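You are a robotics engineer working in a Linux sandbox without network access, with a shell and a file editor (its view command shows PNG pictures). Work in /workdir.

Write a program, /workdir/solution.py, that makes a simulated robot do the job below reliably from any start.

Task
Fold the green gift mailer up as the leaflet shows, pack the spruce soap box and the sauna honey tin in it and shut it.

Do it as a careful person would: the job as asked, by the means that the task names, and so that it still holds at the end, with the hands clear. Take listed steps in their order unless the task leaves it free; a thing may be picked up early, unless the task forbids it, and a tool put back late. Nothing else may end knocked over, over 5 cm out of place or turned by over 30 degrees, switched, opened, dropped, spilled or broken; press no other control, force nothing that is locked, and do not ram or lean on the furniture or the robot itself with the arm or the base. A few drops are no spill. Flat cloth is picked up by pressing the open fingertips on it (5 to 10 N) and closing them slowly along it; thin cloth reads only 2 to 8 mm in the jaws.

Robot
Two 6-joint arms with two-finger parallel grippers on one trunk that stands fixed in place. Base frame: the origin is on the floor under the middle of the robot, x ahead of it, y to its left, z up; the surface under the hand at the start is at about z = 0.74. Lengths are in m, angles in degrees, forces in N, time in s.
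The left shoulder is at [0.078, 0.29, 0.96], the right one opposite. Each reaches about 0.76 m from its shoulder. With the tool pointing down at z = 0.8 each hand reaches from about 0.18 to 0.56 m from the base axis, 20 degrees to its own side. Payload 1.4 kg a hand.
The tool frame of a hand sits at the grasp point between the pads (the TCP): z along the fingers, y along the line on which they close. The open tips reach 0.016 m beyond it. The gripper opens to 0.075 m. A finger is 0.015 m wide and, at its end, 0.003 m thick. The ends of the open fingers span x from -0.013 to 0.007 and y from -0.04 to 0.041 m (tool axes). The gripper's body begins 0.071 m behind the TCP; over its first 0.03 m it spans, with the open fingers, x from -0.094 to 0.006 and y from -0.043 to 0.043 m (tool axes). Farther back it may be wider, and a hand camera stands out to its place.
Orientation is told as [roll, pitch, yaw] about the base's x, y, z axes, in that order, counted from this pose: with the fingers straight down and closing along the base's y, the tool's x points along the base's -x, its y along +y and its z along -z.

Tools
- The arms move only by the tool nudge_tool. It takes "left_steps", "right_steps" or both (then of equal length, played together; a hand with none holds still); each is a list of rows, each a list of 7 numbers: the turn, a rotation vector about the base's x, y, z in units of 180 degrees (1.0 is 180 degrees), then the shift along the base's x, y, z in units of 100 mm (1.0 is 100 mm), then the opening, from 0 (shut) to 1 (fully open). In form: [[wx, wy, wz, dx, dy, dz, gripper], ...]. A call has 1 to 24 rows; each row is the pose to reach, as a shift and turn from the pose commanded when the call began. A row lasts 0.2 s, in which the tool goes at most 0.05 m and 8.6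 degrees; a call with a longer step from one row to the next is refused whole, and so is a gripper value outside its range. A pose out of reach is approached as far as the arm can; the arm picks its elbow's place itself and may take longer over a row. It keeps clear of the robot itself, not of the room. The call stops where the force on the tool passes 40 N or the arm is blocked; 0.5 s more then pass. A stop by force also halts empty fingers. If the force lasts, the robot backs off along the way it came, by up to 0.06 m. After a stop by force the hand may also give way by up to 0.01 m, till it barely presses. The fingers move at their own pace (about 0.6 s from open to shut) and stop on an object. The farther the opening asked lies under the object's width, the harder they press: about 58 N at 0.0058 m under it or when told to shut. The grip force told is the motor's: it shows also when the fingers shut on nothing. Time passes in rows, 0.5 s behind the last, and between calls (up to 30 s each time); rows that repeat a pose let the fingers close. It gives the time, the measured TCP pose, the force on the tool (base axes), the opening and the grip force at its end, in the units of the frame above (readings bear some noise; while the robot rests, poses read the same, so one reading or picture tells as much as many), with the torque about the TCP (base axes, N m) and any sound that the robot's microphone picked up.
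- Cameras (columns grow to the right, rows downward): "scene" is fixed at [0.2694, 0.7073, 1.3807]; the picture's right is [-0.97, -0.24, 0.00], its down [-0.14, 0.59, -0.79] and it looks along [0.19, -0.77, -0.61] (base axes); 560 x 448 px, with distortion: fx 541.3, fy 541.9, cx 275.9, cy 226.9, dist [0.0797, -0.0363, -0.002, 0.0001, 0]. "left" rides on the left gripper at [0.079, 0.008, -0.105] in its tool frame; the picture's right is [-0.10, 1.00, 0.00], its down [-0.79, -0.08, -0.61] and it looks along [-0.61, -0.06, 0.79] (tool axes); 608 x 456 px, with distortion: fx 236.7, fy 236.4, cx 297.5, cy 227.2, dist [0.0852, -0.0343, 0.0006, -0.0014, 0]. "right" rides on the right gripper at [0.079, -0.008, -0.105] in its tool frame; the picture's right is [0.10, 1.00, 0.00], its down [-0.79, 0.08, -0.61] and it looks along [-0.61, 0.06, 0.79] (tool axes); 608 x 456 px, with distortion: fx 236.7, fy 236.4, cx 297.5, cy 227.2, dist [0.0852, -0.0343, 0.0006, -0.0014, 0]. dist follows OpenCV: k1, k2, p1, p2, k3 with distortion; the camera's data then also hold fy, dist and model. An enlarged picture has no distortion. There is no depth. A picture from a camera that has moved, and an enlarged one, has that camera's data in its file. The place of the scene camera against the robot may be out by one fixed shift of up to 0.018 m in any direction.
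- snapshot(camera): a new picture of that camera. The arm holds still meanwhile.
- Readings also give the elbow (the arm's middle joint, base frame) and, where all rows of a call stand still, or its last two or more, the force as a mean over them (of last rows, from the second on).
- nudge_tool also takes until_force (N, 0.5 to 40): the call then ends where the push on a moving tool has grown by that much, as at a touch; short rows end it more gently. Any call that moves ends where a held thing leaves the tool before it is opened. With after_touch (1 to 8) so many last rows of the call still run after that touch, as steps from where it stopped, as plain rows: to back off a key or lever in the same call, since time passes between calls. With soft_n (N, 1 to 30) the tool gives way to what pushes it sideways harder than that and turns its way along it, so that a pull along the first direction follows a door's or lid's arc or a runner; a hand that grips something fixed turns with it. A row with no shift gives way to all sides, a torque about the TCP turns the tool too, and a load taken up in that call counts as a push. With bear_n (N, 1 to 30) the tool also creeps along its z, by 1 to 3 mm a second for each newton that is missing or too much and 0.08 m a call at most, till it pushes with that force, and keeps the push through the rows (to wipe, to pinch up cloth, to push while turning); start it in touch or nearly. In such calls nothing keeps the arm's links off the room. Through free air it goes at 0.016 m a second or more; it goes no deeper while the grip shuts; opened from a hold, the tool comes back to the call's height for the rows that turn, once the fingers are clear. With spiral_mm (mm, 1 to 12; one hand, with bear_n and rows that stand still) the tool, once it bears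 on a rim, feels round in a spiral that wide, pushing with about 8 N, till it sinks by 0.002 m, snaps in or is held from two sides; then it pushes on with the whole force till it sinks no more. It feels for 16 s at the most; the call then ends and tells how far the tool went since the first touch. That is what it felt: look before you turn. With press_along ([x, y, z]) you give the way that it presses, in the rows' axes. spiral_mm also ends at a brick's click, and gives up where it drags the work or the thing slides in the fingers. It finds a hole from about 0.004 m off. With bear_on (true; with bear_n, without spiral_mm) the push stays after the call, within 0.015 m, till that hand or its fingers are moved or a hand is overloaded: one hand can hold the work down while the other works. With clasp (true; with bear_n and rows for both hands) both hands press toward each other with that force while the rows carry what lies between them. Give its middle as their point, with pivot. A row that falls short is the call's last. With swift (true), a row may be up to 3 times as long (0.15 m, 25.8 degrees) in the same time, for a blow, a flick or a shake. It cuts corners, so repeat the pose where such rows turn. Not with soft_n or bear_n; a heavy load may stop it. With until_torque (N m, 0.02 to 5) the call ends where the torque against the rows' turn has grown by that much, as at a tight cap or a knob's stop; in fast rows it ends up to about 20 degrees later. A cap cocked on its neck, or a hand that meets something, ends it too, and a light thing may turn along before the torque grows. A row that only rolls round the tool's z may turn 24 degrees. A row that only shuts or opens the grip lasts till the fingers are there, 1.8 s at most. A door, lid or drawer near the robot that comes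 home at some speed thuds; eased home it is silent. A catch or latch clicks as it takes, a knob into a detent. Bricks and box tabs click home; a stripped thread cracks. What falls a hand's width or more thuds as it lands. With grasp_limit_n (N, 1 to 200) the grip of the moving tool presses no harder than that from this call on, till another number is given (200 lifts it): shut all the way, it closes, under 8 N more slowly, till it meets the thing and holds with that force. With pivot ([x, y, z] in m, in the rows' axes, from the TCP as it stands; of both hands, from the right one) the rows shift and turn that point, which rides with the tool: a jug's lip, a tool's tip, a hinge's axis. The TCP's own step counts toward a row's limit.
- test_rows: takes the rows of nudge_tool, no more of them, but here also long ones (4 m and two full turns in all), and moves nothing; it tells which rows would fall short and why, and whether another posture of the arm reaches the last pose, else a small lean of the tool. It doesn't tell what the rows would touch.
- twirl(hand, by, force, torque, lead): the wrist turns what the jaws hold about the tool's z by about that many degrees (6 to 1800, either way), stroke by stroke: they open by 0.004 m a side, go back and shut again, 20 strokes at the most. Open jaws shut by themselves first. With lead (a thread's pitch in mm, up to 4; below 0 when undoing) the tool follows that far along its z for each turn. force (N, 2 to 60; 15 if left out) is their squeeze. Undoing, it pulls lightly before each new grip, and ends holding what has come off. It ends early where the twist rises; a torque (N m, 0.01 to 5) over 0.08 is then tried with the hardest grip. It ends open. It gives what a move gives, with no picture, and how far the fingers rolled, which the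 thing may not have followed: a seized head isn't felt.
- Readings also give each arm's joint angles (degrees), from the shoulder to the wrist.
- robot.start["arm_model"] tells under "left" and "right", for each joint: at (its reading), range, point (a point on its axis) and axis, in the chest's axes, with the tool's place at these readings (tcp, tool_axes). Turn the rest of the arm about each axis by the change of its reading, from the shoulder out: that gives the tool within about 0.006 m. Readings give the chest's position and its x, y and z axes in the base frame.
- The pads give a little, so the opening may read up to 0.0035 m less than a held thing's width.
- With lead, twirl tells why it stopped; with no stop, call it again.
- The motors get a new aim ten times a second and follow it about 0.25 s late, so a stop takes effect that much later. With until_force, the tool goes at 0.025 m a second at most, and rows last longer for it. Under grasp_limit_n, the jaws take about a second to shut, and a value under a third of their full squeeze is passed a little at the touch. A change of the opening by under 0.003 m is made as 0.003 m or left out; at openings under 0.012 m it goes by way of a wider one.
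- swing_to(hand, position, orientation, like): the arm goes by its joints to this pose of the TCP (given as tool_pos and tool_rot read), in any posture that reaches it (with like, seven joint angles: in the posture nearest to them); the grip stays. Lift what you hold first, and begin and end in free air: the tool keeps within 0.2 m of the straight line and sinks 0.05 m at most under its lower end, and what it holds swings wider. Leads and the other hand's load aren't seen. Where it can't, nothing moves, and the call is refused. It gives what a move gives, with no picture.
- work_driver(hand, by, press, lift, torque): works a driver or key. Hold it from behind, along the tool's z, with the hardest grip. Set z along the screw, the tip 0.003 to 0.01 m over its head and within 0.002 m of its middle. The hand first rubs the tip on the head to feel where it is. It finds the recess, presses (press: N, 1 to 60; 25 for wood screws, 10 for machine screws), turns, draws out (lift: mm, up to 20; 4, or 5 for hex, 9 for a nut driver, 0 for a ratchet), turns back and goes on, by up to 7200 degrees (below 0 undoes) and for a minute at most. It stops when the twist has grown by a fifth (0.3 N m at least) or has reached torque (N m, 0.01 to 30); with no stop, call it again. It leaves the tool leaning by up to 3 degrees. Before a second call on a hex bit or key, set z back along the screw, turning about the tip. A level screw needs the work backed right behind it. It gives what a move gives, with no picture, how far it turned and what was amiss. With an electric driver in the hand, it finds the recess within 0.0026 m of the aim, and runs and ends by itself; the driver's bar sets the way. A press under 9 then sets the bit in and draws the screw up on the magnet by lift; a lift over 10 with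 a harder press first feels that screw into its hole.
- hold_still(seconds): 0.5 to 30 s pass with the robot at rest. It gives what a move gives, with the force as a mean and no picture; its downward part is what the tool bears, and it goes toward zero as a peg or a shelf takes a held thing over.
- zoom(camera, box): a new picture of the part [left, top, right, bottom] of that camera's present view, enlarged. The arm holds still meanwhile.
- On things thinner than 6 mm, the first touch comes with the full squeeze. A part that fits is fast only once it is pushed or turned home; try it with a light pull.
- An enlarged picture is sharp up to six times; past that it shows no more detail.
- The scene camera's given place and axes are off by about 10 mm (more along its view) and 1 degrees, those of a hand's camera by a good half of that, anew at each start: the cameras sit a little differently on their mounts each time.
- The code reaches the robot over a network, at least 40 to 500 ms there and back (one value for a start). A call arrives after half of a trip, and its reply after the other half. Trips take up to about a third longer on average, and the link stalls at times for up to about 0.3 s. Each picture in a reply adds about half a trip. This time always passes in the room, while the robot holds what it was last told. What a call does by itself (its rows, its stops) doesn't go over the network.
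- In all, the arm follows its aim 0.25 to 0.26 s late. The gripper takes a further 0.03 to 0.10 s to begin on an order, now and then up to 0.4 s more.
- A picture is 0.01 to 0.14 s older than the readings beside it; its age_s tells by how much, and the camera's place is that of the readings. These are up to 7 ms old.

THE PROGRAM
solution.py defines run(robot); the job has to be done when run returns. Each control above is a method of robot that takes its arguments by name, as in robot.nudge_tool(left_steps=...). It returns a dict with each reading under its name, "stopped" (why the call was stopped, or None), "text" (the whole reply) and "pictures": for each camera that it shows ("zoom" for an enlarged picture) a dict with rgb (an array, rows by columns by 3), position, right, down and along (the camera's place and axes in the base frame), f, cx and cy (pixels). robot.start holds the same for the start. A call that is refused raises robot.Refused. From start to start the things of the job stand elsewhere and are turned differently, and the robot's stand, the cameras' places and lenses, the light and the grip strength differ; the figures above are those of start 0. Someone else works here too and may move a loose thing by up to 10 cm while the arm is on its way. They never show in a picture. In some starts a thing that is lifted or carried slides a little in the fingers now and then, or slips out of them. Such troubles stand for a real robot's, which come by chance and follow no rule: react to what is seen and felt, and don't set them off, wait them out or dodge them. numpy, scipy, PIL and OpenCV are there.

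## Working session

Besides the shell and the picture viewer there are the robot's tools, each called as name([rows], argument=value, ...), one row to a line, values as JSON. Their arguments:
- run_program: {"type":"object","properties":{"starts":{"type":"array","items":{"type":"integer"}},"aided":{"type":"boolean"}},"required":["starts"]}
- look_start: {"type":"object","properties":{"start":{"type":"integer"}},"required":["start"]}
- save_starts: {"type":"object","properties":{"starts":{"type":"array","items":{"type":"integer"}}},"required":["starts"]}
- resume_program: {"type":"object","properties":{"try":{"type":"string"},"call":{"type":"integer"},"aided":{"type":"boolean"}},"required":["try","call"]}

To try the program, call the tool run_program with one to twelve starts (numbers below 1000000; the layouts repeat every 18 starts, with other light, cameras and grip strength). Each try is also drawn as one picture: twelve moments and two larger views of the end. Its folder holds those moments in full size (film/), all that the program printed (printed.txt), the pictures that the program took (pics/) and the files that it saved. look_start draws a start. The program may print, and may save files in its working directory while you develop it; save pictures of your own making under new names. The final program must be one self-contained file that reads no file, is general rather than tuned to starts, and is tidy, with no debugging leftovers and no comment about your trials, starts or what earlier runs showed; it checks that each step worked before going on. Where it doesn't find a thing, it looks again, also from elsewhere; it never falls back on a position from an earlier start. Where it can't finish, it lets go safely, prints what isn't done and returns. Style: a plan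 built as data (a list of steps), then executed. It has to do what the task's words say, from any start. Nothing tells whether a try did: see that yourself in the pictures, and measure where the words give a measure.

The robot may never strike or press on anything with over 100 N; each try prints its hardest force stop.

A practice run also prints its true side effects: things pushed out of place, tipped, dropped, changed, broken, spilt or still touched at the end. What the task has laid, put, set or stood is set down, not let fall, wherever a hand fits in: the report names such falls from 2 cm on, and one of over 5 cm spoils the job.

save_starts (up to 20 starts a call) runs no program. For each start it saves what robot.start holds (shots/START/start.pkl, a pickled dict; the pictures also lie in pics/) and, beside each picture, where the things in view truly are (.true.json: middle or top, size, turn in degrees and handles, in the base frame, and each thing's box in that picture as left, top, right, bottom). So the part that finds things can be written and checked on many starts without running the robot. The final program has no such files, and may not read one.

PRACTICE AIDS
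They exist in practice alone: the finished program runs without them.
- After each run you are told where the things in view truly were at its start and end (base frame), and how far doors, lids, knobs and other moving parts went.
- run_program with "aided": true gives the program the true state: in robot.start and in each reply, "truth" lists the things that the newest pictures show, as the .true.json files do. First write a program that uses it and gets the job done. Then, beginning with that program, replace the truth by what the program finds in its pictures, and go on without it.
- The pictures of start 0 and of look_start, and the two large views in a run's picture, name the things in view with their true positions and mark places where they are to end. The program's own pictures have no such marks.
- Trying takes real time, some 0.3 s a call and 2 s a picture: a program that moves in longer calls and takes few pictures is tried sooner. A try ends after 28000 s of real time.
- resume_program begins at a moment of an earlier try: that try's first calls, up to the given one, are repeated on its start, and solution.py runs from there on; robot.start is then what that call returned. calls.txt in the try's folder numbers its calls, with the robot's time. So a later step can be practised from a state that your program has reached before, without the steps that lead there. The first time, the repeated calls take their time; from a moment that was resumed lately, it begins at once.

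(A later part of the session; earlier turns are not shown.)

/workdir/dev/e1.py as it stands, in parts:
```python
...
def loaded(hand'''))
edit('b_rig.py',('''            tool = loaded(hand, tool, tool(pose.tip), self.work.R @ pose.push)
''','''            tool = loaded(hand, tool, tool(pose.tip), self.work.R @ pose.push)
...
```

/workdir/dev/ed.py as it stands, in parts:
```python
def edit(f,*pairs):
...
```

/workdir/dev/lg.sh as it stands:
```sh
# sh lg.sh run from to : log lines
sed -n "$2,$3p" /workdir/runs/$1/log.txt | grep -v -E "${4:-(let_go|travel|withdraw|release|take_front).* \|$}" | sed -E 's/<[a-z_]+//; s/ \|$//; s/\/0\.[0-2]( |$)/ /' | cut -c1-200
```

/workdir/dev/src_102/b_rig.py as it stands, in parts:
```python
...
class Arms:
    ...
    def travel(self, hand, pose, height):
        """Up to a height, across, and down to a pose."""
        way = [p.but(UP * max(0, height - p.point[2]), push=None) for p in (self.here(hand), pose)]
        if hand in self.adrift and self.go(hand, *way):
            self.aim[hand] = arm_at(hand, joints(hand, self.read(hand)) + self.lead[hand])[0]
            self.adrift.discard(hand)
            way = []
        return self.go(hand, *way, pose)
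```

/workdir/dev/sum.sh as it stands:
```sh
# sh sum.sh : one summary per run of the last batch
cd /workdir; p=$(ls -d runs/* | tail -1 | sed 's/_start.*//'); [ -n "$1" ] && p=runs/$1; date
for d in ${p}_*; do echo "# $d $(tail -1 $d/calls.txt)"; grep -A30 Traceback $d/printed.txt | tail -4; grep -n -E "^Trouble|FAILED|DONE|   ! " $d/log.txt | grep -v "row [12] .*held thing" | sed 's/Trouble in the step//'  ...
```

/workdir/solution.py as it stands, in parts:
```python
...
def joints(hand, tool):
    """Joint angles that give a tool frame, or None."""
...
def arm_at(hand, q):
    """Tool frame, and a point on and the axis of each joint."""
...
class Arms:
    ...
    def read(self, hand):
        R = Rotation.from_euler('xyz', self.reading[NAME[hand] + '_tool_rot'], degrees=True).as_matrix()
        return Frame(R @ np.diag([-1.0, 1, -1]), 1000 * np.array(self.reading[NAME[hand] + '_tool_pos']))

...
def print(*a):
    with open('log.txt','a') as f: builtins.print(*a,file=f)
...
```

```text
truly, parts that move: green gift mailer back wall turns from 90 (shut) to 0 (open) degrees: -0 at the start, -0 to 158.8 on the way, 91 at the end; green gift mailer lid turns from 90 (shut) to 0 (open) degrees: -0 at the start, -9.8 to 91.5 on the way, 91.5 at the end; green gift mailer right back ear turns from 90 (shut) to 0 (open) degrees: 0 at the start, -58.4 to 168.5 on the way, 89.5 at the end; green gift mailer left back ear turns from 90 (shut) to 0 (open) degrees: 0 at the start, -58.4 to 161.8 on the way, 90 at the end; green gift mailer right lid wing turns from 90 (shut) to 0 (open) degrees: 0 at the start, 0 to 172 on the way, 91.4 at the end; green gift mailer right outer wall turns from 90 (shut) to 0 (open) degrees: -0 at the start, -0 to 90.5 on the way, 89.6 at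 the end; green gift mailer left lid wing turns from 90 (shut) to 0 (open) degrees: 0 at the start, -1.4 to 172 on the way, 94.8 at the end; green gift mailer left outer wall turns from 90 (shut) to 0 (open) degrees: -0 at the start, -0.1 to 90.4 on the way, 89.6 at the end

start 79: the program ran to its end; ended at 609 s after 500 calls; force stops 1, the hardest at 40 N; side effects: none; picture: runs/104_start79/film.png
truly, at the start (base frame, m): green gift mailer middle [0.251, -0.126, 0.741], turned -80.0 degrees; spruce soap box middle [0.311, 0.267, 0.753], turned -80.0 degrees; green gift mailer inside top [0.255, -0.125, 0.743], turned -80.0 degrees; sauna honey tin middle [0.403, 0.278, 0.753], turned -90.0 degrees; green gift mailer back wall middle [0.334, -0.111, 0.741], turned to -0.0 degrees (shut 90.0, open 0.0); green gift mailer left back ear middle [0.314, -0.004, 0.741], turned to 0.0 degrees (shut 90.0, open 0.0); small order tray middle [0.356, 0.272, 0.745], turned -84.0 degrees; green gift mailer lid middle [0.416, -0.096, 0.741], turned to -0.0 degrees (shut 90.0, open 0.0); green gift mailer left lid wing middle [0.399, 0.002, 0.741], turned to 0.0 degrees (shut 90.0, open 0.0); green gift mailer left outer wall middle [0.23, -0.008, 0.741], turned to -0.0 degrees (shut 90.0, open 0.0); green gift mailer right back ear middle [0.352, -0.218, 0.741], turned to 0.0 degrees (shut 90.0, open 0.0); green gift mailer right lid wing middle [0.434, -0.194, 0.741], turned to 0.0 degrees (shut 90.0, open 0.0); green gift mailer left wall top middle [0.224, 0.025, 0.741], turned to 0.0 degrees (shut 90.0, open 0.0); green gift mailer right outer wall middle [0.272, -0.243, 0.741], turned to -0.0 degrees (shut 90.0, open 0.0); green gift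 mailer front wall middle [0.168, -0.14, 0.741], turned to -0.0 degrees (shut 90.0, open 0.0); green gift mailer tuck flap middle [0.494, -0.082, 0.741], turned to -0.0 degrees (shut 90.0, open 0.0)
truly, at the end (base frame, m): green gift mailer middle [0.387, -0.062, 0.741], turned -100.0 degrees; spruce soap box middle [0.393, -0.096, 0.752], turned -10.0 degrees; green gift mailer inside top [0.391, -0.063, 0.743], turned -100.0 degrees; sauna honey tin middle [0.393, -0.027, 0.752], turned -96.0 degrees; green gift mailer right wall top middle [0.372, -0.146, 0.803], turned to 88.2 degrees (shut 90.0, open 0.0); green gift mailer right outer wall middle [0.371, -0.149, 0.772], turned to 89.5 degrees (shut 90.0, open 0.0); green gift mailer right lid wing middle [0.375, -0.137, 0.778], turned to 93.2 degrees (shut 90.0, open 0.0); green gift mailer right inner wall middle [0.373, -0.142, 0.773], turned to 91.1 degrees (shut 90.0, open 0.0); green gift mailer left wall top middle [0.401, 0.022, 0.802], turned to 91.6 degrees (shut 90.0, open 0.0); green gift mailer lid middle [0.387, -0.062, 0.8], turned to 91.5 degrees (shut 90.0, open 0.0); green gift mailer left outer wall middle [0.402, 0.025, 0.772], turned to 89.6 degrees (shut 90.0, open 0.0); small order tray middle [0.356, 0.272, 0.745], turned -84.0 degrees; green gift mailer left inner wall middle [0.401, 0.018, 0.772], turned to 87.7 degrees (shut 90.0, open 0.0); green gift mailer left lid wing middle [0.401, 0.014, 0.778], turned to 89.7 degrees (shut 90.0, open 0.0); green gift mailer tuck flap middle [0.336, -0.053, 0.771], turned to 88.1 degrees (shut 90.0, open 0.0); green gift mailer front wall middle [0.333, -0.053, 0.772], turned to 89.4 degrees (shut 90.0, open 0.0)
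truly, parts that move: green gift mailer back wall turns from 90 (shut) to 0 (open) degrees: -0 at the start, -0 to 156.1 on the way, 91 at the end; green gift mailer left back ear turns from 90 (shut) to 0 (open) degrees: 0 at the start, -48.7 to 162.6 on the way, 90.1 at the end; green gift mailer lid turns from 90 (shut) to 0 (open) degrees: -0 at the start, -10.9 to 91.5 on the way, 91.5 at the end; green gift mailer left lid wing turns from 90 (shut) to 0 (open) degrees: 0 at the start, -1.2 to 172 on the way, 89.7 at the end; green gift mailer left outer wall turns from 90 (shut) to 0 (open) degrees: -0 at the start, -0 to 90.5 on the way, 89.6 at the end; green gift mailer right back ear turns from 90 (shut) to 0 (open) degrees: 0 at the start, -48.7 to 160 on the way, 89.5 at the end; green gift mailer right lid wing turns from 90 (shut) to 0 (open) degrees: 0 at the start, 0 to 172 on the way, 93.2 at the end; green gift mailer left wall top turns from 90 (shut) to 0 (open) degrees: 0 at the start, -0.3 to 95.3 on the way, 91.6 at the end

start 80: the program ran to its end; ended at 603 s after 484 calls; force stops 0; side effects: none; picture: runs/104_start80/film.png
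truly, at the start (base frame, m): green gift mailer middle [0.216, -0.218, 0.741], turned -102.0 degrees; spruce soap box middle [0.29, 0.154, 0.753], turned -40.0 degrees; green gift mailer inside top [0.22, -0.219, 0.743], turned -102.0 degrees; sauna honey tin middle [0.355, 0.221, 0.753], turned -50.0 degrees; green gift mailer back wall middle [0.299, -0.236, 0.741], turned to -0.0 degrees (shut 90.0, open 0.0); green gift mailer lid middle [0.38, -0.254, 0.741], turned to -0.0 degrees (shut 90.0, open 0.0); green gift mailer left inner wall middle [0.255, -0.036, 0.741], turned to 0.0 degrees (shut 90.0, open 0.0); green gift mailer left back ear middle [0.32, -0.13, 0.741], turned to 0.0 degrees (shut 90.0, open 0.0); green gift mailer left lid wing middle [0.401, -0.157, 0.741], turned to 0.0 degrees (shut 90.0, open 0.0); green gift mailer right back ear middle [0.274, -0.342, 0.741], turned to 0.0 degrees (shut 90.0, open 0.0); green gift mailer left wall top middle [0.248, -0.069, 0.741], turned to 0.0 degrees (shut 90.0, open 0.0); green gift mailer right lid wing middle [0.359, -0.351, 0.741], turned to 0.0 degrees (shut 90.0, open 0.0); green gift mailer tuck flap middle [0.457, -0.271, 0.741], turned to -0.0 degrees (shut 90.0, open 0.0); small order tray middle [0.322, 0.186, 0.745], turned -44.0 degrees; green gift mailer left outer wall middle [0.241, -0.102, 0.741], turned to -0.0 degrees (shut 90.0, open 0.0); green gift mailer right outer wall middle [0.191, -0.334, 0.741], turned to -0.0 degrees (shut 90.0, open 0.0)
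truly, at the end (base frame, m): green gift mailer middle [0.404, -0.066, 0.741], turned -101.0 degrees; spruce soap box middle [0.406, -0.105, 0.752], turned -9.0 degrees; green gift mailer inside top [0.408, -0.067, 0.743], turned -101.0 degrees; sauna honey tin middle [0.411, -0.034, 0.752], turned -46.0 degrees; green gift mailer right wall top middle [0.387, -0.15, 0.803], turned to 87.5 degrees (shut 90.0, open 0.0); green gift mailer right outer wall middle [0.387, -0.153, 0.772], turned to 89.6 degrees (shut 90.0, open 0.0); green gift mailer right lid wing middle [0.39, -0.142, 0.778], turned to 91.1 degrees (shut 90.0, open 0.0); green gift mailer right inner wall middle [0.388, -0.146, 0.773], turned to 91.9 degrees (shut 90.0, open 0.0); green gift mailer left wall top middle [0.42, 0.017, 0.802], turned to 92.8 degrees (shut 90.0, open 0.0); green gift mailer lid middle [0.404, -0.066, 0.8], turned to 91.5 degrees (shut 90.0, open 0.0); small order tray middle [0.322, 0.186, 0.745], turned -44.0 degrees; green gift mailer left outer wall middle [0.421, 0.021, 0.772], turned to 89.6 degrees (shut 90.0, open 0.0); green gift mailer tuck flap middle [0.353, -0.056, 0.771], turned to 88.1 degrees (shut 90.0, open 0.0); green gift mailer front wall middle [0.35, -0.056, 0.772], turned to 89.3 degrees (shut 90.0, open 0.0); green gift mailer left inner wall middle [0.419, 0.014, 0.772], turned to 86.5 degrees (shut 90.0, open 0.0); green gift mailer left lid wing middle [0.419, 0.008, 0.778], turned to 93.7 degrees (shut 90.0, open 0.0)
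truly, parts that move: green gift mailer back wall turns from 90 (shut) to 0 (open) degrees: -0 at the start, -0 to 161.5 on the way, 91.1 at the end; green gift mailer lid turns from 90 (shut) to 0 (open) degrees: -0 at the start, -10.4 to 91.5 on the way, 91.5 at the end; green gift mailer left inner wall turns from 90 (shut) to 0 (open) degrees: 0 at the start, 0 to 111.6 on the way, 86.5 at the end; green gift mailer left back ear turns from 90 (shut) to 0 (open) degrees: 0 at the start, -67 to 164.3 on the way, 90 at the end; green gift mailer left lid wing turns from 90 (shut) to 0 (open) degrees: 0 at the start, -1.4 to 172 on the way, 93.7 at the end; green gift mailer right back ear turns from 90 (shut) to 0 (open) degrees: 0 at the start, -67 to 169.2 on the way, 89.5 at the end; green gift mailer left wall top turns from 90 (shut) to 0 (open) degrees: 0 at the start, -0.3 to 98.7 on the way, 92.8 at the end; green gift mailer right lid wing turns from 90 (shut) to 0 (open) degrees: 0 at the start, 0 to 172 on the way, 91.1 at the end

start 81: the program ran to its end; ended at 615 s after 474 calls; force stops 0; side effects: none; picture: runs/104_start81/film.png
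truly, at the start (base frame, m): green gift mailer middle [0.376, -0.231, 0.741], turned -76.0 degrees; spruce soap box middle [0.473, 0.122, 0.753], turned -99.0 degrees; green gift mailer inside top [0.38, -0.23, 0.743], turned -76.0 degrees; sauna honey tin middle [0.563, 0.101, 0.753], turned -109.0 degrees; water jug middle [0.535, 0.62, 0.912], turned -70.0 degrees; green gift mailer left front ear middle [0.269, -0.145, 0.741], turned to -0.0 degrees (shut 90.0, open 0.0); green gift mailer left outer wall middle [0.348, -0.115, 0.741], turned to -0.0 degrees (shut 90.0, open 0.0); green gift mailer front wall middle [0.294, -0.251, 0.741], turned to 0.0 degrees (shut 90.0, open 0.0); green gift mailer left wall top middle [0.34, -0.082, 0.741], turned to 0.0 degrees (shut 90.0, open 0.0); green gift mailer left inner wall middle [0.332, -0.05, 0.741], turned to 0.0 degrees (shut 90.0, open 0.0); green gift mailer left back ear middle [0.431, -0.106, 0.741], turned to 0.0 degrees (shut 90.0, open 0.0); green gift mailer back wall middle [0.458, -0.211, 0.741], turned to -0.0 degrees (shut 90.0, open 0.0); green gift mailer right front ear middle [0.321, -0.356, 0.741], turned to -0.0 degrees (shut 90.0, open 0.0); green gift mailer right outer wall middle [0.404, -0.346, 0.741], turned to -0.0 degrees (shut 90.0, open 0.0); green gift mailer left lid wing middle [0.515, -0.095, 0.741], turned to 0.0 degrees (shut 90.0, open 0.0); green gift mailer right back ear middle [0.482, -0.317, 0.741], turned to 0.0 degrees (shut 90.0, open 0.0)
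truly, at the end (base frame, m): green gift mailer middle [0.382, -0.073, 0.741], turned -100.0 degrees; spruce soap box middle [0.383, -0.105, 0.752], turned -9.0 degrees; green gift mailer inside top [0.386, -0.074, 0.743], turned -100.0 degrees; sauna honey tin middle [0.389, -0.036, 0.752], turned -98.0 degrees; green gift mailer right wall top middle [0.367, -0.157, 0.803], turned to 80.9 degrees (shut 90.0, open 0.0); green gift mailer right outer wall middle [0.367, -0.161, 0.772], turned to 89.6 degrees (shut 90.0, open 0.0); green gift mailer right lid wing middle [0.37, -0.149, 0.778], turned to 91.6 degrees (shut 90.0, open 0.0); green gift mailer right inner wall middle [0.368, -0.154, 0.774], turned to 98.3 degrees (shut 90.0, open 0.0); green gift mailer left wall top middle [0.396, 0.011, 0.803], turned to 84.0 degrees (shut 90.0, open 0.0); green gift mailer lid middle [0.382, -0.073, 0.8], turned to 91.5 degrees (shut 90.0, open 0.0); green gift mailer left outer wall middle [0.396, 0.014, 0.772], turned to 89.6 degrees (shut 90.0, open 0.0); green gift mailer left inner wall middle [0.395, 0.007, 0.773], turned to 95.2 degrees (shut 90.0, open 0.0); green gift mailer tuck flap middle [0.331, -0.065, 0.771], turned to 88.1 degrees (shut 90.0, open 0.0); green gift mailer left lid wing middle [0.395, 0.001, 0.778], turned to 92.3 degrees (shut 90.0, open 0.0); green gift mailer front wall middle [0.328, -0.064, 0.772], turned to 89.4 degrees (shut 90.0, open 0.0); small order tray middle [0.516, 0.112, 0.745], turned -103.0 degrees
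truly, parts that move: green gift mailer left front ear turns from 90 (shut) to 0 (open) degrees: -0 at the start, -55.8 to 165.3 on the way, 90 at the end; green gift mailer left outer wall turns from 90 (shut) to 0 (open) degrees: -0 at the start, -0.1 to 90.5 on the way, 89.6 at the end; green gift mailer front wall turns from 90 (shut) to 0 (open) degrees: 0 at the start, 0 to 158.5 on the way, 89.4 at the end; green gift mailer left wall top turns from 90 (shut) to 0 (open) degrees: 0 at the start, -0.3 to 93.4 on the way, 84 at the end; green gift mailer left inner wall turns from 90 (shut) to 0 (open) degrees: 0 at the start, 0 to 111.8 on the way, 95.2 at the end; green gift mailer left back ear turns from 90 (shut) to 0 (open) degrees: 0 at the start, -52.7 to 164.5 on the way, 90 at the end; green gift mailer back wall turns from 90 (shut) to 0 (open) degrees: -0 at the start, -0 to 157.2 on the way, 91 at the end; green gift mailer right front ear turns from 90 (shut) to 0 (open) degrees: -0 at the start, -55.8 to 162.5 on the way, 89.5 at the end

start 82: the program ran to its end; ended at 538 s after 446 calls; force stops 0; side effects: none; picture: runs/104_start82/film.png
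truly, at the start (base frame, m): green gift mailer middle [0.305, -0.172, 0.741], turned -117.0 degrees; spruce soap box middle [0.327, 0.246, 0.753], turned -125.0 degrees; green gift mailer inside top [0.308, -0.174, 0.743], turned -117.0 degrees; sauna honey tin middle [0.4, 0.188, 0.753], turned -135.0 degrees; small order tray middle [0.362, 0.218, 0.745], turned -129.0 degrees; green gift mailer front wall middle [0.229, -0.134, 0.741], turned to 0.0 degrees (shut 90.0, open 0.0); green gift mailer left outer wall middle [0.358, -0.065, 0.741], turned to -0.0 degrees (shut 90.0, open 0.0); green gift mailer left inner wall middle [0.388, -0.005, 0.741], turned to 0.0 degrees (shut 90.0, open 0.0); green gift mailer left front ear middle [0.279, -0.037, 0.741], turned to -0.0 degrees (shut 90.0, open 0.0); green gift mailer back wall middle [0.38, -0.21, 0.741], turned to -0.0 degrees (shut 90.0, open 0.0); green gift mailer left wall top middle [0.373, -0.035, 0.741], turned to 0.0 degrees (shut 90.0, open 0.0); green gift mailer left back ear middle [0.427, -0.112, 0.741], turned to 0.0 degrees (shut 90.0, open 0.0); green gift mailer right outer wall middle [0.251, -0.278, 0.741], turned to -0.0 degrees (shut 90.0, open 0.0); green gift mailer right front ear middle [0.182, -0.232, 0.741], turned to -0.0 degrees (shut 90.0, open 0.0); green gift mailer right back ear middle [0.33, -0.306, 0.741], turned to 0.0 degrees (shut 90.0, open 0.0); green gift mailer lid middle [0.454, -0.247, 0.741], turned to -0.0 degrees (shut 90.0, open 0.0)
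truly, at the end (base frame, m): green gift mailer middle [0.401, -0.069, 0.741], turned -100.0 degrees; spruce soap box middle [0.406, -0.103, 0.752], turned 169.0 degrees; green gift mailer inside top [0.405, -0.07, 0.743], turned -100.0 degrees; sauna honey tin middle [0.409, -0.033, 0.752], turned -128.0 degrees; green gift mailer right wall top middle [0.385, -0.153, 0.803], turned to 89.7 degrees (shut 90.0, open 0.0); green gift mailer right outer wall middle [0.385, -0.156, 0.772], turned to 89.5 degrees (shut 90.0, open 0.0); green gift mailer right lid wing middle [0.388, -0.145, 0.778], turned to 89.9 degrees (shut 90.0, open 0.0); green gift mailer right inner wall middle [0.386, -0.149, 0.773], turned to 89.6 degrees (shut 90.0, open 0.0); green gift mailer left wall top middle [0.416, 0.015, 0.803], turned to 85.0 degrees (shut 90.0, open 0.0); green gift mailer lid middle [0.401, -0.069, 0.8], turned to 91.5 degrees (shut 90.0, open 0.0); small order tray middle [0.362, 0.218, 0.745], turned -128.0 degrees; green gift mailer left outer wall middle [0.417, 0.018, 0.772], turned to 89.6 degrees (shut 90.0, open 0.0); green gift mailer tuck flap middle [0.35, -0.06, 0.771], turned to 88.1 degrees (shut 90.0, open 0.0); green gift mailer left inner wall middle [0.415, 0.011, 0.773], turned to 94.3 degrees (shut 90.0, open 0.0); green gift mailer front wall middle [0.347, -0.059, 0.772], turned to 89.3 degrees (shut 90.0, open 0.0); green gift mailer left lid wing middle [0.416, 0.005, 0.778], turned to 92.6 degrees (shut 90.0, open 0.0)
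truly, parts that move: green gift mailer front wall turns from 90 (shut) to 0 (open) degrees: 0 at the start, -0.1 to 151.7 on the way, 89.3 at the end; green gift mailer left outer wall turns from 90 (shut) to 0 (open) degrees: -0 at the start, -0.2 to 90.5 on the way, 89.6 at the end; green gift mailer left inner wall turns from 90 (shut) to 0 (open) degrees: 0 at the start, 0 to 112.8 on the way, 94.3 at the end; green gift mailer left front ear turns from 90 (shut) to 0 (open) degrees: -0 at the start, -31.6 to 166.7 on the way, 89.5 at the end; green gift mailer back wall turns from 90 (shut) to 0 (open) degrees: -0 at the start, -0 to 156.2 on the way, 91.1 at the end; green gift mailer left wall top turns from 90 (shut) to 0 (open) degrees: 0 at the start, -0.2 to 86.5 on the way, 85 at the end; green gift mailer left back ear turns from 90 (shut) to 0 (open) degrees: 0 at the start, -48.7 to 156 on the way, 90 at the end; green gift mailer right outer wall turns from 90 (shut) to 0 (open) degrees: -0 at the start, -0 to 90.4 on the way, 89.5 at the end
```

```bash
cd /workdir/dev; sh sum.sh
```

```text
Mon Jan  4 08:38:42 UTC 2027
# runs/104_start71 453 614.0 s zoom
156: "set the back wall square": the back wall leans back.
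433:DONE
 B=90 F=90 lbe=90 lfe=89 li=89 lo=90 lt=92 lw=94 L=92 rbe=90 rfe=90 ri=94 ro=90 rt=86 rw=92 T=88 391,-70,0,-10,0
# runs/104_start72 470 726.9 s zoom
448:DONE
 B=91 F=91 lbe=89 lfe=90 li=87 lo=90 lt=94 lw=94 L=92 rbe=90 rfe=90 ri=95 ro=89 rt=86 rw=94 T=88 394,-70,0,-9,0
# runs/104_start73 454 540.8 s zoom
435:DONE
 B=91 F=90 lbe=89 lfe=90 li=86 lo=90 lt=94 lw=93 L=91 rbe=90 rfe=90 ri=94 ro=90 rt=86 rw=93 T=89 382,-49,0,-5,0
# runs/104_start74 479 566.9 s zoom
256: "roll the right side over its ears": the right outer wall does not come up.
455:DONE
 B=91 F=90 lbe=90 lfe=90 li=94 lo=90 lt=86 lw=95 L=92 rbe=89 rfe=89 ri=88 ro=90 rt=92 rw=90 T=88 381,-63,0,-8,0
# runs/104_start75 495 573.4 s zoom
468:DONE
 B=91 F=90 lbe=90 lfe=90 li=95 lo=90 lt=85 lw=94 L=92 rbe=90 rfe=90 ri=93 ro=90 rt=87 rw=93 T=88 382,-70,0,-9,0
# runs/104_start76 497 626.1 s zoom
442:   ! stopped in row 5 (right hand): the held thing left the tool; the commanded pose is now the measured one []
470:DONE
 B=91 F=89 lbe=90 lfe=91 li=89 lo=90 lt=92 lw=93 L=92 rbe=90 rfe=90 ri=87 ro=90 rt=94 rw=92 T=88 414,-62,0,-8,0
# runs/104_start77 477 554.2 s zoom
454:DONE
 B=91 F=90 lbe=90 lfe=90 li=88 lo=90 lt=93 lw=91 L=92 rbe=90 rfe=90 ri=91 ro=89 rt=89 rw=90 T=88 374,-59,0,-7,0
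# runs/104_start78 467 643.2 s zoom
444:DONE
 B=91 F=90 lbe=90 lfe=91 li=87 lo=90 lt=94 lw=95 L=91 rbe=89 rfe=89 ri=95 ro=89 rt=86 rw=92 T=89 394,-69,0,-10,0
# runs/104_start79 500 609.1 s zoom
93:   ! stopped in row 6 (left hand): the force on the tool passed its limit at 40 N (the readings are from after the stop); the commanded []
95: "raise the front wall": the left arm did not get through its move.
472:DONE
 B=91 F=91 lbe=89 lfe=89 li=89 lo=90 lt=92 lw=90 L=91 rbe=89 rfe=90 ri=92 ro=90 rt=89 rw=94 T=89 385,-63,0,-10,0
# runs/104_start80 484 603.2 s zoom
460:DONE
 B=91 F=90 lbe=90 lfe=89 li=86 lo=90 lt=94 lw=94 L=91 rbe=89 rfe=89 ri=93 ro=90 rt=88 rw=92 T=88 405,-66,0,-12,0
# runs/104_start81 474 614.6 s zoom
450:DONE
 B=91 F=90 lbe=89 lfe=91 li=96 lo=90 lt=85 lw=92 L=92 rbe=89 rfe=90 ri=100 ro=90 rt=81 rw=92 T=88 382,-73,0,-10,0
# runs/104_start82 446 537.6 s zoom
429:DONE
 B=91 F=90 lbe=90 lfe=90 li=94 lo=90 lt=86 lw=93 L=92 rbe=89 rfe=89 ri=90 ro=89 rt=90 rw=90 T=88 401,-69,0,-10,0
```

```bash
cd /workdir/dev; sh lg.sh 104_start79 84 99 zzz | cut -c1-130; echo; sh lg.sh 104_start74 246 258 zzz | cut -c1-130; echo; grep -n -B1 "TRAY(" ../runs/104_start72/log.txt | tail -2 | cut -c1-170
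```

```text
96 lift_edge l -114,66,-2 e0,4,3 F-6,-3,21 g65/1.9
97 lift_edge l -125,63,26 e1,1,1 F-1,-1,1 g65 | B=11 lo=2 ro=2 M(375,-94,11,-19,11)
98  look l 1.02 d0,-2,1 W373,-104,-20 S=11/nan F=-0/1
100 raise_front r 101,-11,5 e1,-1,-2 F3,0,14 g63 
101 raise_front l -122,63,17 e-6,5,-2 F2,-1,-1 g65 
102 raise_front l 15,61,143 e7,4,3 F-7,2,0 g40/1.1 | B=72 F=4 M(413,-106,52,-20,72)
103 raise_front l 7,57,138 e-2,1,-2 F5,-1,0 g3/52.7 | B=68 M(410,-106,51,-18,68)
104 release r 107,-10,14 e2,0,-1 F-1,-1,-2 g64 | B=64 F=6 L=2 M(416,-111,54,-15,67)
105 withdraw r 110,-60,90 e0,2,2 F0,0,-2 g64 
   ! stopped in row 6 (left hand): the force on the tool passed its limit at 40 N (the readings are from after the stop); the comm
106 raise_front l -65,64,39 e1,2,3 F-1,0,3 g3/53.0 | B=29 F=89 M(369,-84,1,-20,0)
Trouble in the step "raise the front wall": the left arm did not get through its move.
108 let_go l -63,63,39 e3,-1,0 F-1,1,1 g30 | F=44 L=0 M(390,-93,11,-22,11)
109 withdraw l -61,85,125 e3,-2,1 F0,0,-1 g30 | M(396,-95,27,-22,29)
110 let_go r 104,-60,90 e0,-1,1 F-1,-1,-1 g71 
111 withdraw r 114,-110,164 e4,0,-1 F-1,1,-2 g71 

265 lift_edge r -30,-214,-1 e-3,4,0 F-2,-9,25 g46/3.4
266 lift_edge r -27,-232,25 e0,-1,0 F-1,1,1 g46 | ri=17 rt=3
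267  look r 0.86 d1,0,0 W397,-100,-11 rt=23/3 ro=-2/0
269 stand_outer r -15,-236,16 e0,-3,-1 F-1,1,2 g0/44.2
270 settle r -19,-228,11 e-4,0,1 F1,0,0 g0/44.3
271 settle r -11,-228,10 e1,0,0 F-2,0,2 g0/43.5
272 settle r -14,-229,9 e1,0,-1 F2,-1,-2 g0/43.6
273 stand_outer r -18,-151,9 e-3,2,1 F0,-4,0 g0/43.5 | ri=36 ro=11 rt=14
274 stand_outer r -16,-139,26 e-1,3,2 F1,-2,-4 g0/43.6 | ri=22 ro=32 rt=8
275 stand_outer r -10,-118,44 e5,-27,-10 F1,-25,5 g0/43.4 | B=86 ro=57 rw=6 M(393,-88,1,-8,0)
Trouble in the step "roll the right side over its ears": the right outer wall does not come up.
277 let_go r -14,-100,51 e1,-8,-4 F-1,-2,0 g30 | B=88 rbe=89 rfe=89 ri=19 ro=87 rt=5
278 withdraw r -39,-134,128 e7,0,-1 F0,0,-1 g30 | L=3 rfe=86 ro=41

2-2  look l 1.00 d-30,-10,4 W266,-87,11 |
3:3 survey l 165,289,162 e1,-2,2 F-3,0,0 g72/0.0 r 49,-124,160 e-1,1,0 F3,1,0 g72/0.1 | TRAY(348,212,4,115,0)
```

```bash
cd /workdir/dev; sh lg.sh 104_start79 100 135 "travel|release|withdraw" | cut -c1-125 | head -26; grep -h -E "raise_front l -[56][0-9],[0-9]+,(3|4)[0-9] " ../runs/10[24]_*/log.txt | awk '{printf "%s ",$6}'
```

```text
115  look r 0.76 d-15,-8,-1 W394,-102,-23
118  look r 0.69 d0,0,0 W394,-103,-23
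120 pin r 99,-13,12 e-1,-3,4 F0,0,2 g62 
121 pin r 96,-20,2 e-4,-10,-5 F-1,-3,26 g61 
124  look l 0.00 d0,0,0 W394,-103,-23 S=11/nan | B=13
127  look l 0.62 d4,5,-1 W390,-106,-23 S=13/nan
130  look l 0.00 d0,0,0 W390,-106,-23 S=13/nan
132 raise_front r 101,-16,5 e1,-6,-2 F0,1,11 g61 | B=10
133 raise_front l -119,65,20 e-4,7,-3 F3,-1,-2 g66 | B=15 M(392,-93,15,-22,15)
134 raise_front l 18,58,144 e9,2,4 F-7,1,0 g40/0.4 | B=60 F=50 M(416,-103,48,-22,61)
135 raise_front l -7,60,135 e-16,4,-4 F2,-1,3 g4/52.9 | B=46 F=55 M(406,-99,40,-22,47)
138 raise_front l -66,65,51 e0,3,15 F-4,1,28 g2/53.3 | B=26 F=87 M(375,-84,1,-19,0)
140  look r 0.92 d-6,-11,1 W382,-94,-21 F=88/87 B=27/26
142 raise_front l -105,47,94 e4,-2,-2 F1,1,-2 g50 | F=38 M(394,-94,1,-20,0)
144  look r 0.93 d-11,2,-2 W394,-101,-22 F=40/38 B=24/nan S=-0/nan
== ckpt 3 call 145 t=153.1 raise the front wall | B=26 F=38 lo=2 L=0 ro=0 394,-94,1,-20,0
147  look l 1.03 d1,2,-2 W392,-103,-22 F=38/nan B=24/nan S=-2/nan
149 pin l -9,179,10 e1,0,2 F-2,0,2 g61 
150 pin l -12,184,0 e-2,5,-7 F0,2,19 g61 | lo=-0
151 pin l -13,184,0 e-3,5,-7 F-4,0,19 g61 
152 pin l -13,184,-1 e-3,5,-8 F-4,1,25 g61 
154 fold_back r 12,-32,42 e-5,-2,7 F-3,0,8 g0/37.7 | B=137 lbe=-3 rbe=-3
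155 crease r 8,-32,34 e-2,-2,5 F7,0,20 g0/38.0 | B=144 lbe=-13 rbe=-13
F-4,1,4 F-6,3,1 F-5,3,5 F-5,2,6 F-5,2,6 F-5,2,3 F-4,2,2 F-5,1,5 F-4,1,1 F-5,3,2 F-4,1,2 F-6,2,2 F-4,2,2 F-5,2,3 F-6,1,5 F-6,2,5 F-5,2,2 F-1,0,3 F-5,1,6 F-5,3,2 F-4,2,2 
```

```bash
cd /workdir/dev; cat src/?_*.py > ../solution.py; python3 -m py_compile ../solution.py; sed -n 43,53p src/d_track.py; python3 - <<'P'
import ast,re,collections
s=open('/workdir/solution.py').read(); t=ast.parse(s); c=collections.Counter(re.findall(r'[A-Za-z_]\w*',s))
names={n.name for n in ast.walk(t) if isinstance(n,(ast.FunctionDef,ast.ClassDef))}|{n.id for n in ast.walk(t) if isinstance(n,ast.Name) and isinstance(n.ctx,ast.Store)}|{n.attr for n in ast.walk(t) if isinstance(n,ast.Attribute) and isinstance(n.ctx,ast.Store)}
print('used once:',[n for n in names if c[n]<2])
for f in ast.walk(t):
    if isinstance(f,ast.FunctionDef):
        L={n.id for n in ast.walk(f) if isinstance(n,ast.Name) and isinstance(n.ctx,ast.Load)}
        u=({n.id for n in ast.walk(f) if isinstance(n,ast.Name) and isinstance(n.ctx,ast.Store)}|{a.arg for a in f.args.args})-L-{'_','self'}
        if u: print(f.name,u)
P
grep -n -i -E "truth|open\(|pickle|imwrite|debug|trial|earlier|TODO|start [0-9]" ../solution.py; grep -c "print(" ../solution.py; awk 'length>120' ../solution.py | wc -l
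```

```text
    def as_true(self, hand, tool):
        q = joints(hand, tool)
        if q is None:
            return tool
        return true_tool(hand, q + sag(hand, q), self.state[ARM_PART[hand]], self.rest[hand])

    def as_read(self, hand, tool):
        errors = self.state[ARM_PART[hand]]
        q = joints(hand, nudged(tool, -self.rest[hand]) @ Frame(turn(vec(*errors[6:8], 0)), errors[8:]).inv)
        return tool if q is None else arm_at(hand, q - errors[:6] - sag(hand, q))[0]

used once: ['__matmul__', 'run', '__call__']
as_read {'hand'}
as_true {'hand'}
3
0
```

```bash
cd /workdir/dev; python3 - <<'P'
from ed import edit
edit('b_rig.py',("""            self.aim[hand] = arm_at(hand, joints(hand, self.read(hand)) + self.lead[hand])[0]
""","""            q = joints(hand, self.read(hand))
            if q is not None:
                self.aim[hand] = arm_at(hand, q + self.lead[hand])[0]
"""))
P
cat src/?_*.py > ../solution.py; python3 -m py_compile ../solution.py; cp ../solution.py final_105.py; md5sum ../solution.py
```

```text
c14cd368f6d7ce7a1841a41384eea429  ../solution.py
```

run_program(starts=[83,84,85,86,87,88,89,95,96,97,98,99])

```text
start 83: the program ran to its end; ended at 674 s after 411 calls; force stops 0; side effects: none; picture: runs/105_start83/film.png
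truly, at the start (base frame, m): green gift mailer middle [0.372, -0.132, 0.741], turned -99.0 degrees; spruce soap box middle [0.311, 0.17, 0.753], turned -54.0 degrees; green gift mailer inside top [0.376, -0.132, 0.743], turned -99.0 degrees; sauna honey tin middle [0.39, 0.219, 0.753], turned -64.0 degrees; small order tray middle [0.349, 0.193, 0.745], turned -58.0 degrees; green gift mailer right outer wall middle [0.352, -0.249, 0.741], turned to -0.0 degrees (shut 90.0, open 0.0); green gift mailer front wall middle [0.289, -0.118, 0.741], turned to 0.0 degrees (shut 90.0, open 0.0); green gift mailer right front ear middle [0.272, -0.225, 0.741], turned to -0.0 degrees (shut 90.0, open 0.0); green gift mailer back wall middle [0.455, -0.146, 0.741], turned to -0.0 degrees (shut 90.0, open 0.0); green gift mailer right wall top middle [0.346, -0.282, 0.741], turned to 0.0 degrees (shut 90.0, open 0.0); green gift mailer right back ear middle [0.436, -0.253, 0.741], turned to 0.0 degrees (shut 90.0, open 0.0); green gift mailer right inner wall middle [0.341, -0.315, 0.741], turned to 0.0 degrees (shut 90.0, open 0.0); green gift mailer left inner wall middle [0.402, 0.052, 0.741], turned to 0.0 degrees (shut 90.0, open 0.0); green gift mailer left outer wall middle [0.391, -0.014, 0.741], turned to -0.0 degrees (shut 90.0, open 0.0); green gift mailer left front ear middle [0.308, -0.011, 0.741], turned to -0.0 degrees (shut 90.0, open 0.0); green gift mailer left wall top middle [0.397, 0.019, 0.741], turned to 0.0 degrees (shut 90.0, open 0.0)
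truly, at the end (base frame, m): green gift mailer middle [0.389, -0.078, 0.741], turned -97.0 degrees; spruce soap box middle [0.396, -0.111, 0.752], turned -7.0 degrees; green gift mailer inside top [0.392, -0.078, 0.743], turned -97.0 degrees; sauna honey tin middle [0.395, -0.04, 0.752], turned -59.0 degrees; green gift mailer right wall top middle [0.378, -0.162, 0.803], turned to 88.3 degrees (shut 90.0, open 0.0); green gift mailer right outer wall middle [0.377, -0.166, 0.772], turned to 89.5 degrees (shut 90.0, open 0.0); green gift mailer right lid wing middle [0.38, -0.154, 0.778], turned to 91.2 degrees (shut 90.0, open 0.0); green gift mailer right inner wall middle [0.378, -0.159, 0.773], turned to 91.0 degrees (shut 90.0, open 0.0); small order tray middle [0.349, 0.193, 0.745], turned -58.0 degrees; green gift mailer lid middle [0.389, -0.078, 0.8], turned to 91.5 degrees (shut 90.0, open 0.0); green gift mailer left wall top middle [0.399, 0.007, 0.803], turned to 87.9 degrees (shut 90.0, open 0.0); green gift mailer left outer wall middle [0.4, 0.01, 0.772], turned to 89.5 degrees (shut 90.0, open 0.0); green gift mailer tuck flap middle [0.338, -0.071, 0.771], turned to 88.1 degrees (shut 90.0, open 0.0); green gift mailer front wall middle [0.335, -0.071, 0.772], turned to 89.4 degrees (shut 90.0, open 0.0); green gift mailer left inner wall middle [0.399, 0.003, 0.773], turned to 91.5 degrees (shut 90.0, open 0.0); green gift mailer left lid wing middle [0.399, -0.002, 0.778], turned to 91.2 degrees (shut 90.0, open 0.0)
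truly, parts that move: green gift mailer right outer wall turns from 90 (shut) to 0 (open) degrees: -0 at the start, -0 to 90.4 on the way, 89.5 at the end; green gift mailer front wall turns from 90 (shut) to 0 (open) degrees: 0 at the start, 0 to 160.3 on the way, 89.4 at the end; green gift mailer right front ear turns from 90 (shut) to 0 (open) degrees: -0 at the start, -62.9 to 169.8 on the way, 89.5 at the end; green gift mailer back wall turns from 90 (shut) to 0 (open) degrees: -0 at the start, -0 to 161.5 on the way, 91 at the end; green gift mailer right wall top turns from 90 (shut) to 0 (open) degrees: 0 at the start, -0.2 to 99.4 on the way, 88.3 at the end; green gift mailer right back ear turns from 90 (shut) to 0 (open) degrees: 0 at the start, -67.2 to 168.3 on the way, 89.5 at the end; green gift mailer right inner wall turns from 90 (shut) to 0 (open) degrees: 0 at the start, 0 to 108.8 on the way, 91 at the end; green gift mailer left inner wall turns from 90 (shut) to 0 (open) degrees: 0 at the start, 0 to 110.5 on the way, 91.5 at the end
The mailer is folded, packed and shut.

start 84: the program ran to its end; ended at 504 s after 389 calls; force stops 0; side effects: none; picture: runs/105_start84/film.png
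truly, at the start (base frame, m): green gift mailer middle [0.388, -0.031, 0.741], turned -112.0 degrees; spruce soap box middle [0.525, 0.338, 0.753], turned -114.0 degrees; green gift mailer inside top [0.392, -0.033, 0.743], turned -112.0 degrees; sauna honey tin middle [0.608, 0.294, 0.753], turned -124.0 degrees; green gift mailer right inner wall middle [0.318, -0.204, 0.741], turned to 0.0 degrees (shut 90.0, open 0.0); red t-shirt middle [0.603, -0.621, 0.772], its own corners (two of the hem, then the upper outer ends) [[0.524, -0.625, 0.741], [0.596, -0.617, 0.741], [0.652, -0.719, 0.741], [0.548, -0.544, 0.741]], the middle of its top edge [0.687, -0.643, 0.745], 21% lying open; green gift mailer right wall top middle [0.33, -0.173, 0.741], turned to 0.0 degrees (shut 90.0, open 0.0); green gift mailer right back ear middle [0.424, -0.163, 0.741], turned to 0.0 degrees (shut 90.0, open 0.0); green gift mailer right lid wing middle [0.506, -0.187, 0.741], turned to 0.0 degrees (shut 90.0, open 0.0); green gift mailer right outer wall middle [0.343, -0.142, 0.741], turned to -0.0 degrees (shut 90.0, open 0.0); green gift mailer right front ear middle [0.27, -0.101, 0.741], turned to -0.0 degrees (shut 90.0, open 0.0)
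truly, at the end (base frame, m): green gift mailer middle [0.407, -0.068, 0.741], turned -100.0 degrees; spruce soap box middle [0.412, -0.105, 0.752], turned 169.0 degrees; green gift mailer inside top [0.411, -0.069, 0.743], turned -100.0 degrees; sauna honey tin middle [0.416, -0.034, 0.752], turned -135.0 degrees; green gift mailer right wall top middle [0.392, -0.152, 0.803], turned to 82.2 degrees (shut 90.0, open 0.0); green gift mailer right outer wall middle [0.392, -0.155, 0.772], turned to 89.6 degrees (shut 90.0, open 0.0); green gift mailer right lid wing middle [0.395, -0.144, 0.778], turned to 89.8 degrees (shut 90.0, open 0.0); green gift mailer right inner wall middle [0.393, -0.148, 0.773], turned to 97.1 degrees (shut 90.0, open 0.0); green gift mailer left wall top middle [0.422, 0.016, 0.803], turned to 89.3 degrees (shut 90.0, open 0.0); green gift mailer lid middle [0.407, -0.068, 0.8], turned to 91.5 degrees (shut 90.0, open 0.0); green gift mailer left outer wall middle [0.422, 0.019, 0.772], turned to 89.5 degrees (shut 90.0, open 0.0); green gift mailer left inner wall middle [0.421, 0.012, 0.773], turned to 90.0 degrees (shut 90.0, open 0.0); green gift mailer left lid wing middle [0.421, 0.008, 0.778], turned to 89.7 degrees (shut 90.0, open 0.0); green gift mailer tuck flap middle [0.356, -0.059, 0.771], turned to 88.1 degrees (shut 90.0, open 0.0); green gift mailer front wall middle [0.353, -0.059, 0.772], turned to 89.4 degrees (shut 90.0, open 0.0); green gift mailer back wall middle [0.46, -0.077, 0.772], turned to 91.0 degrees (shut 90.0, open 0.0)
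truly, parts that move: green gift mailer right inner wall turns from 90 (shut) to 0 (open) degrees: 0 at the start, 0 to 112.6 on the way, 97.1 at the end; green gift mailer right wall top turns from 90 (shut) to 0 (open) degrees: 0 at the start, -0.3 to 99.3 on the way, 82.2 at the end; green gift mailer right back ear turns from 90 (shut) to 0 (open) degrees: 0 at the start, -44 to 170.4 on the way, 89.5 at the end; green gift mailer right lid wing turns from 90 (shut) to 0 (open) degrees: 0 at the start, 0 to 172 on the way, 89.8 at the end; green gift mailer right outer wall turns from 90 (shut) to 0 (open) degrees: -0 at the start, -0 to 90.5 on the way, 89.6 at the end; green gift mailer right front ear turns from 90 (shut) to 0 (open) degrees: -0 at the start, -49.3 to 165.9 on the way, 89.5 at the end; green gift mailer left inner wall turns from 90 (shut) to 0 (open) degrees: 0 at the start, 0 to 112.4 on the way, 90 at the end; green gift mailer left front ear turns from 90 (shut) to 0 (open) degrees: -0 at the start, -49.3 to 167.3 on the way, 89.5 at the end
The mailer is folded, packed and shut.

start 85: the program ran to its end; ended at 735 s after 416 calls; force stops 0; side effects: none; picture: runs/105_start85/film.png
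truly, at the start (base frame, m): green gift mailer middle [0.351, -0.133, 0.741], turned -106.0 degrees; spruce soap box middle [0.27, 0.183, 0.753], turned -91.0 degrees; green gift mailer inside top [0.355, -0.134, 0.743], turned -106.0 degrees; sauna honey tin middle [0.363, 0.175, 0.753], turned -101.0 degrees; small order tray middle [0.315, 0.179, 0.745], turned -95.0 degrees; green gift mailer front wall middle [0.27, -0.11, 0.741], turned to 0.0 degrees (shut 90.0, open 0.0); green gift mailer left inner wall middle [0.401, 0.046, 0.741], turned to 0.0 degrees (shut 90.0, open 0.0); green gift mailer left front ear middle [0.3, -0.006, 0.741], turned to -0.0 degrees (shut 90.0, open 0.0); green gift mailer left wall top middle [0.392, 0.014, 0.741], turned to 0.0 degrees (shut 90.0, open 0.0); green gift mailer right front ear middle [0.241, -0.215, 0.741], turned to -0.0 degrees (shut 90.0, open 0.0); green gift mailer right outer wall middle [0.318, -0.247, 0.741], turned to -0.0 degrees (shut 90.0, open 0.0); green gift mailer left outer wall middle [0.383, -0.018, 0.741], turned to -0.0 degrees (shut 90.0, open 0.0); green gift mailer back wall middle [0.432, -0.156, 0.741], turned to -0.0 degrees (shut 90.0, open 0.0); green gift mailer right wall top middle [0.309, -0.28, 0.741], turned to 0.0 degrees (shut 90.0, open 0.0); green gift mailer right back ear middle [0.401, -0.26, 0.741], turned to 0.0 degrees (shut 90.0, open 0.0); green gift mailer right inner wall middle [0.3, -0.312, 0.741], turned to 0.0 degrees (shut 90.0, open 0.0)
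truly, at the end (base frame, m): green gift mailer middle [0.385, -0.071, 0.741], turned -103.0 degrees; spruce soap box middle [0.384, -0.109, 0.752], turned -13.0 degrees; green gift mailer inside top [0.389, -0.072, 0.743], turned -103.0 degrees; sauna honey tin middle [0.383, -0.041, 0.752], turned -35.0 degrees; green gift mailer right wall top middle [0.366, -0.154, 0.803], turned to 88.7 degrees (shut 90.0, open 0.0); green gift mailer right outer wall middle [0.365, -0.158, 0.772], turned to 89.5 degrees (shut 90.0, open 0.0); green gift mailer right lid wing middle [0.369, -0.145, 0.778], turned to 93.0 degrees (shut 90.0, open 0.0); green gift mailer right inner wall middle [0.367, -0.151, 0.773], turned to 90.7 degrees (shut 90.0, open 0.0); green gift mailer lid middle [0.385, -0.071, 0.8], turned to 91.5 degrees (shut 90.0, open 0.0); green gift mailer left wall top middle [0.404, 0.012, 0.802], turned to 92.9 degrees (shut 90.0, open 0.0); small order tray middle [0.315, 0.179, 0.745], turned -95.0 degrees; green gift mailer left outer wall middle [0.404, 0.015, 0.772], turned to 89.6 degrees (shut 90.0, open 0.0); green gift mailer tuck flap middle [0.335, -0.06, 0.771], turned to 88.1 degrees (shut 90.0, open 0.0); green gift mailer front wall middle [0.332, -0.059, 0.772], turned to 89.4 degrees (shut 90.0, open 0.0); green gift mailer left inner wall middle [0.403, 0.008, 0.772], turned to 86.4 degrees (shut 90.0, open 0.0); green gift mailer left lid wing middle [0.402, 0.002, 0.778], turned to 93.9 degrees (shut 90.0, open 0.0)
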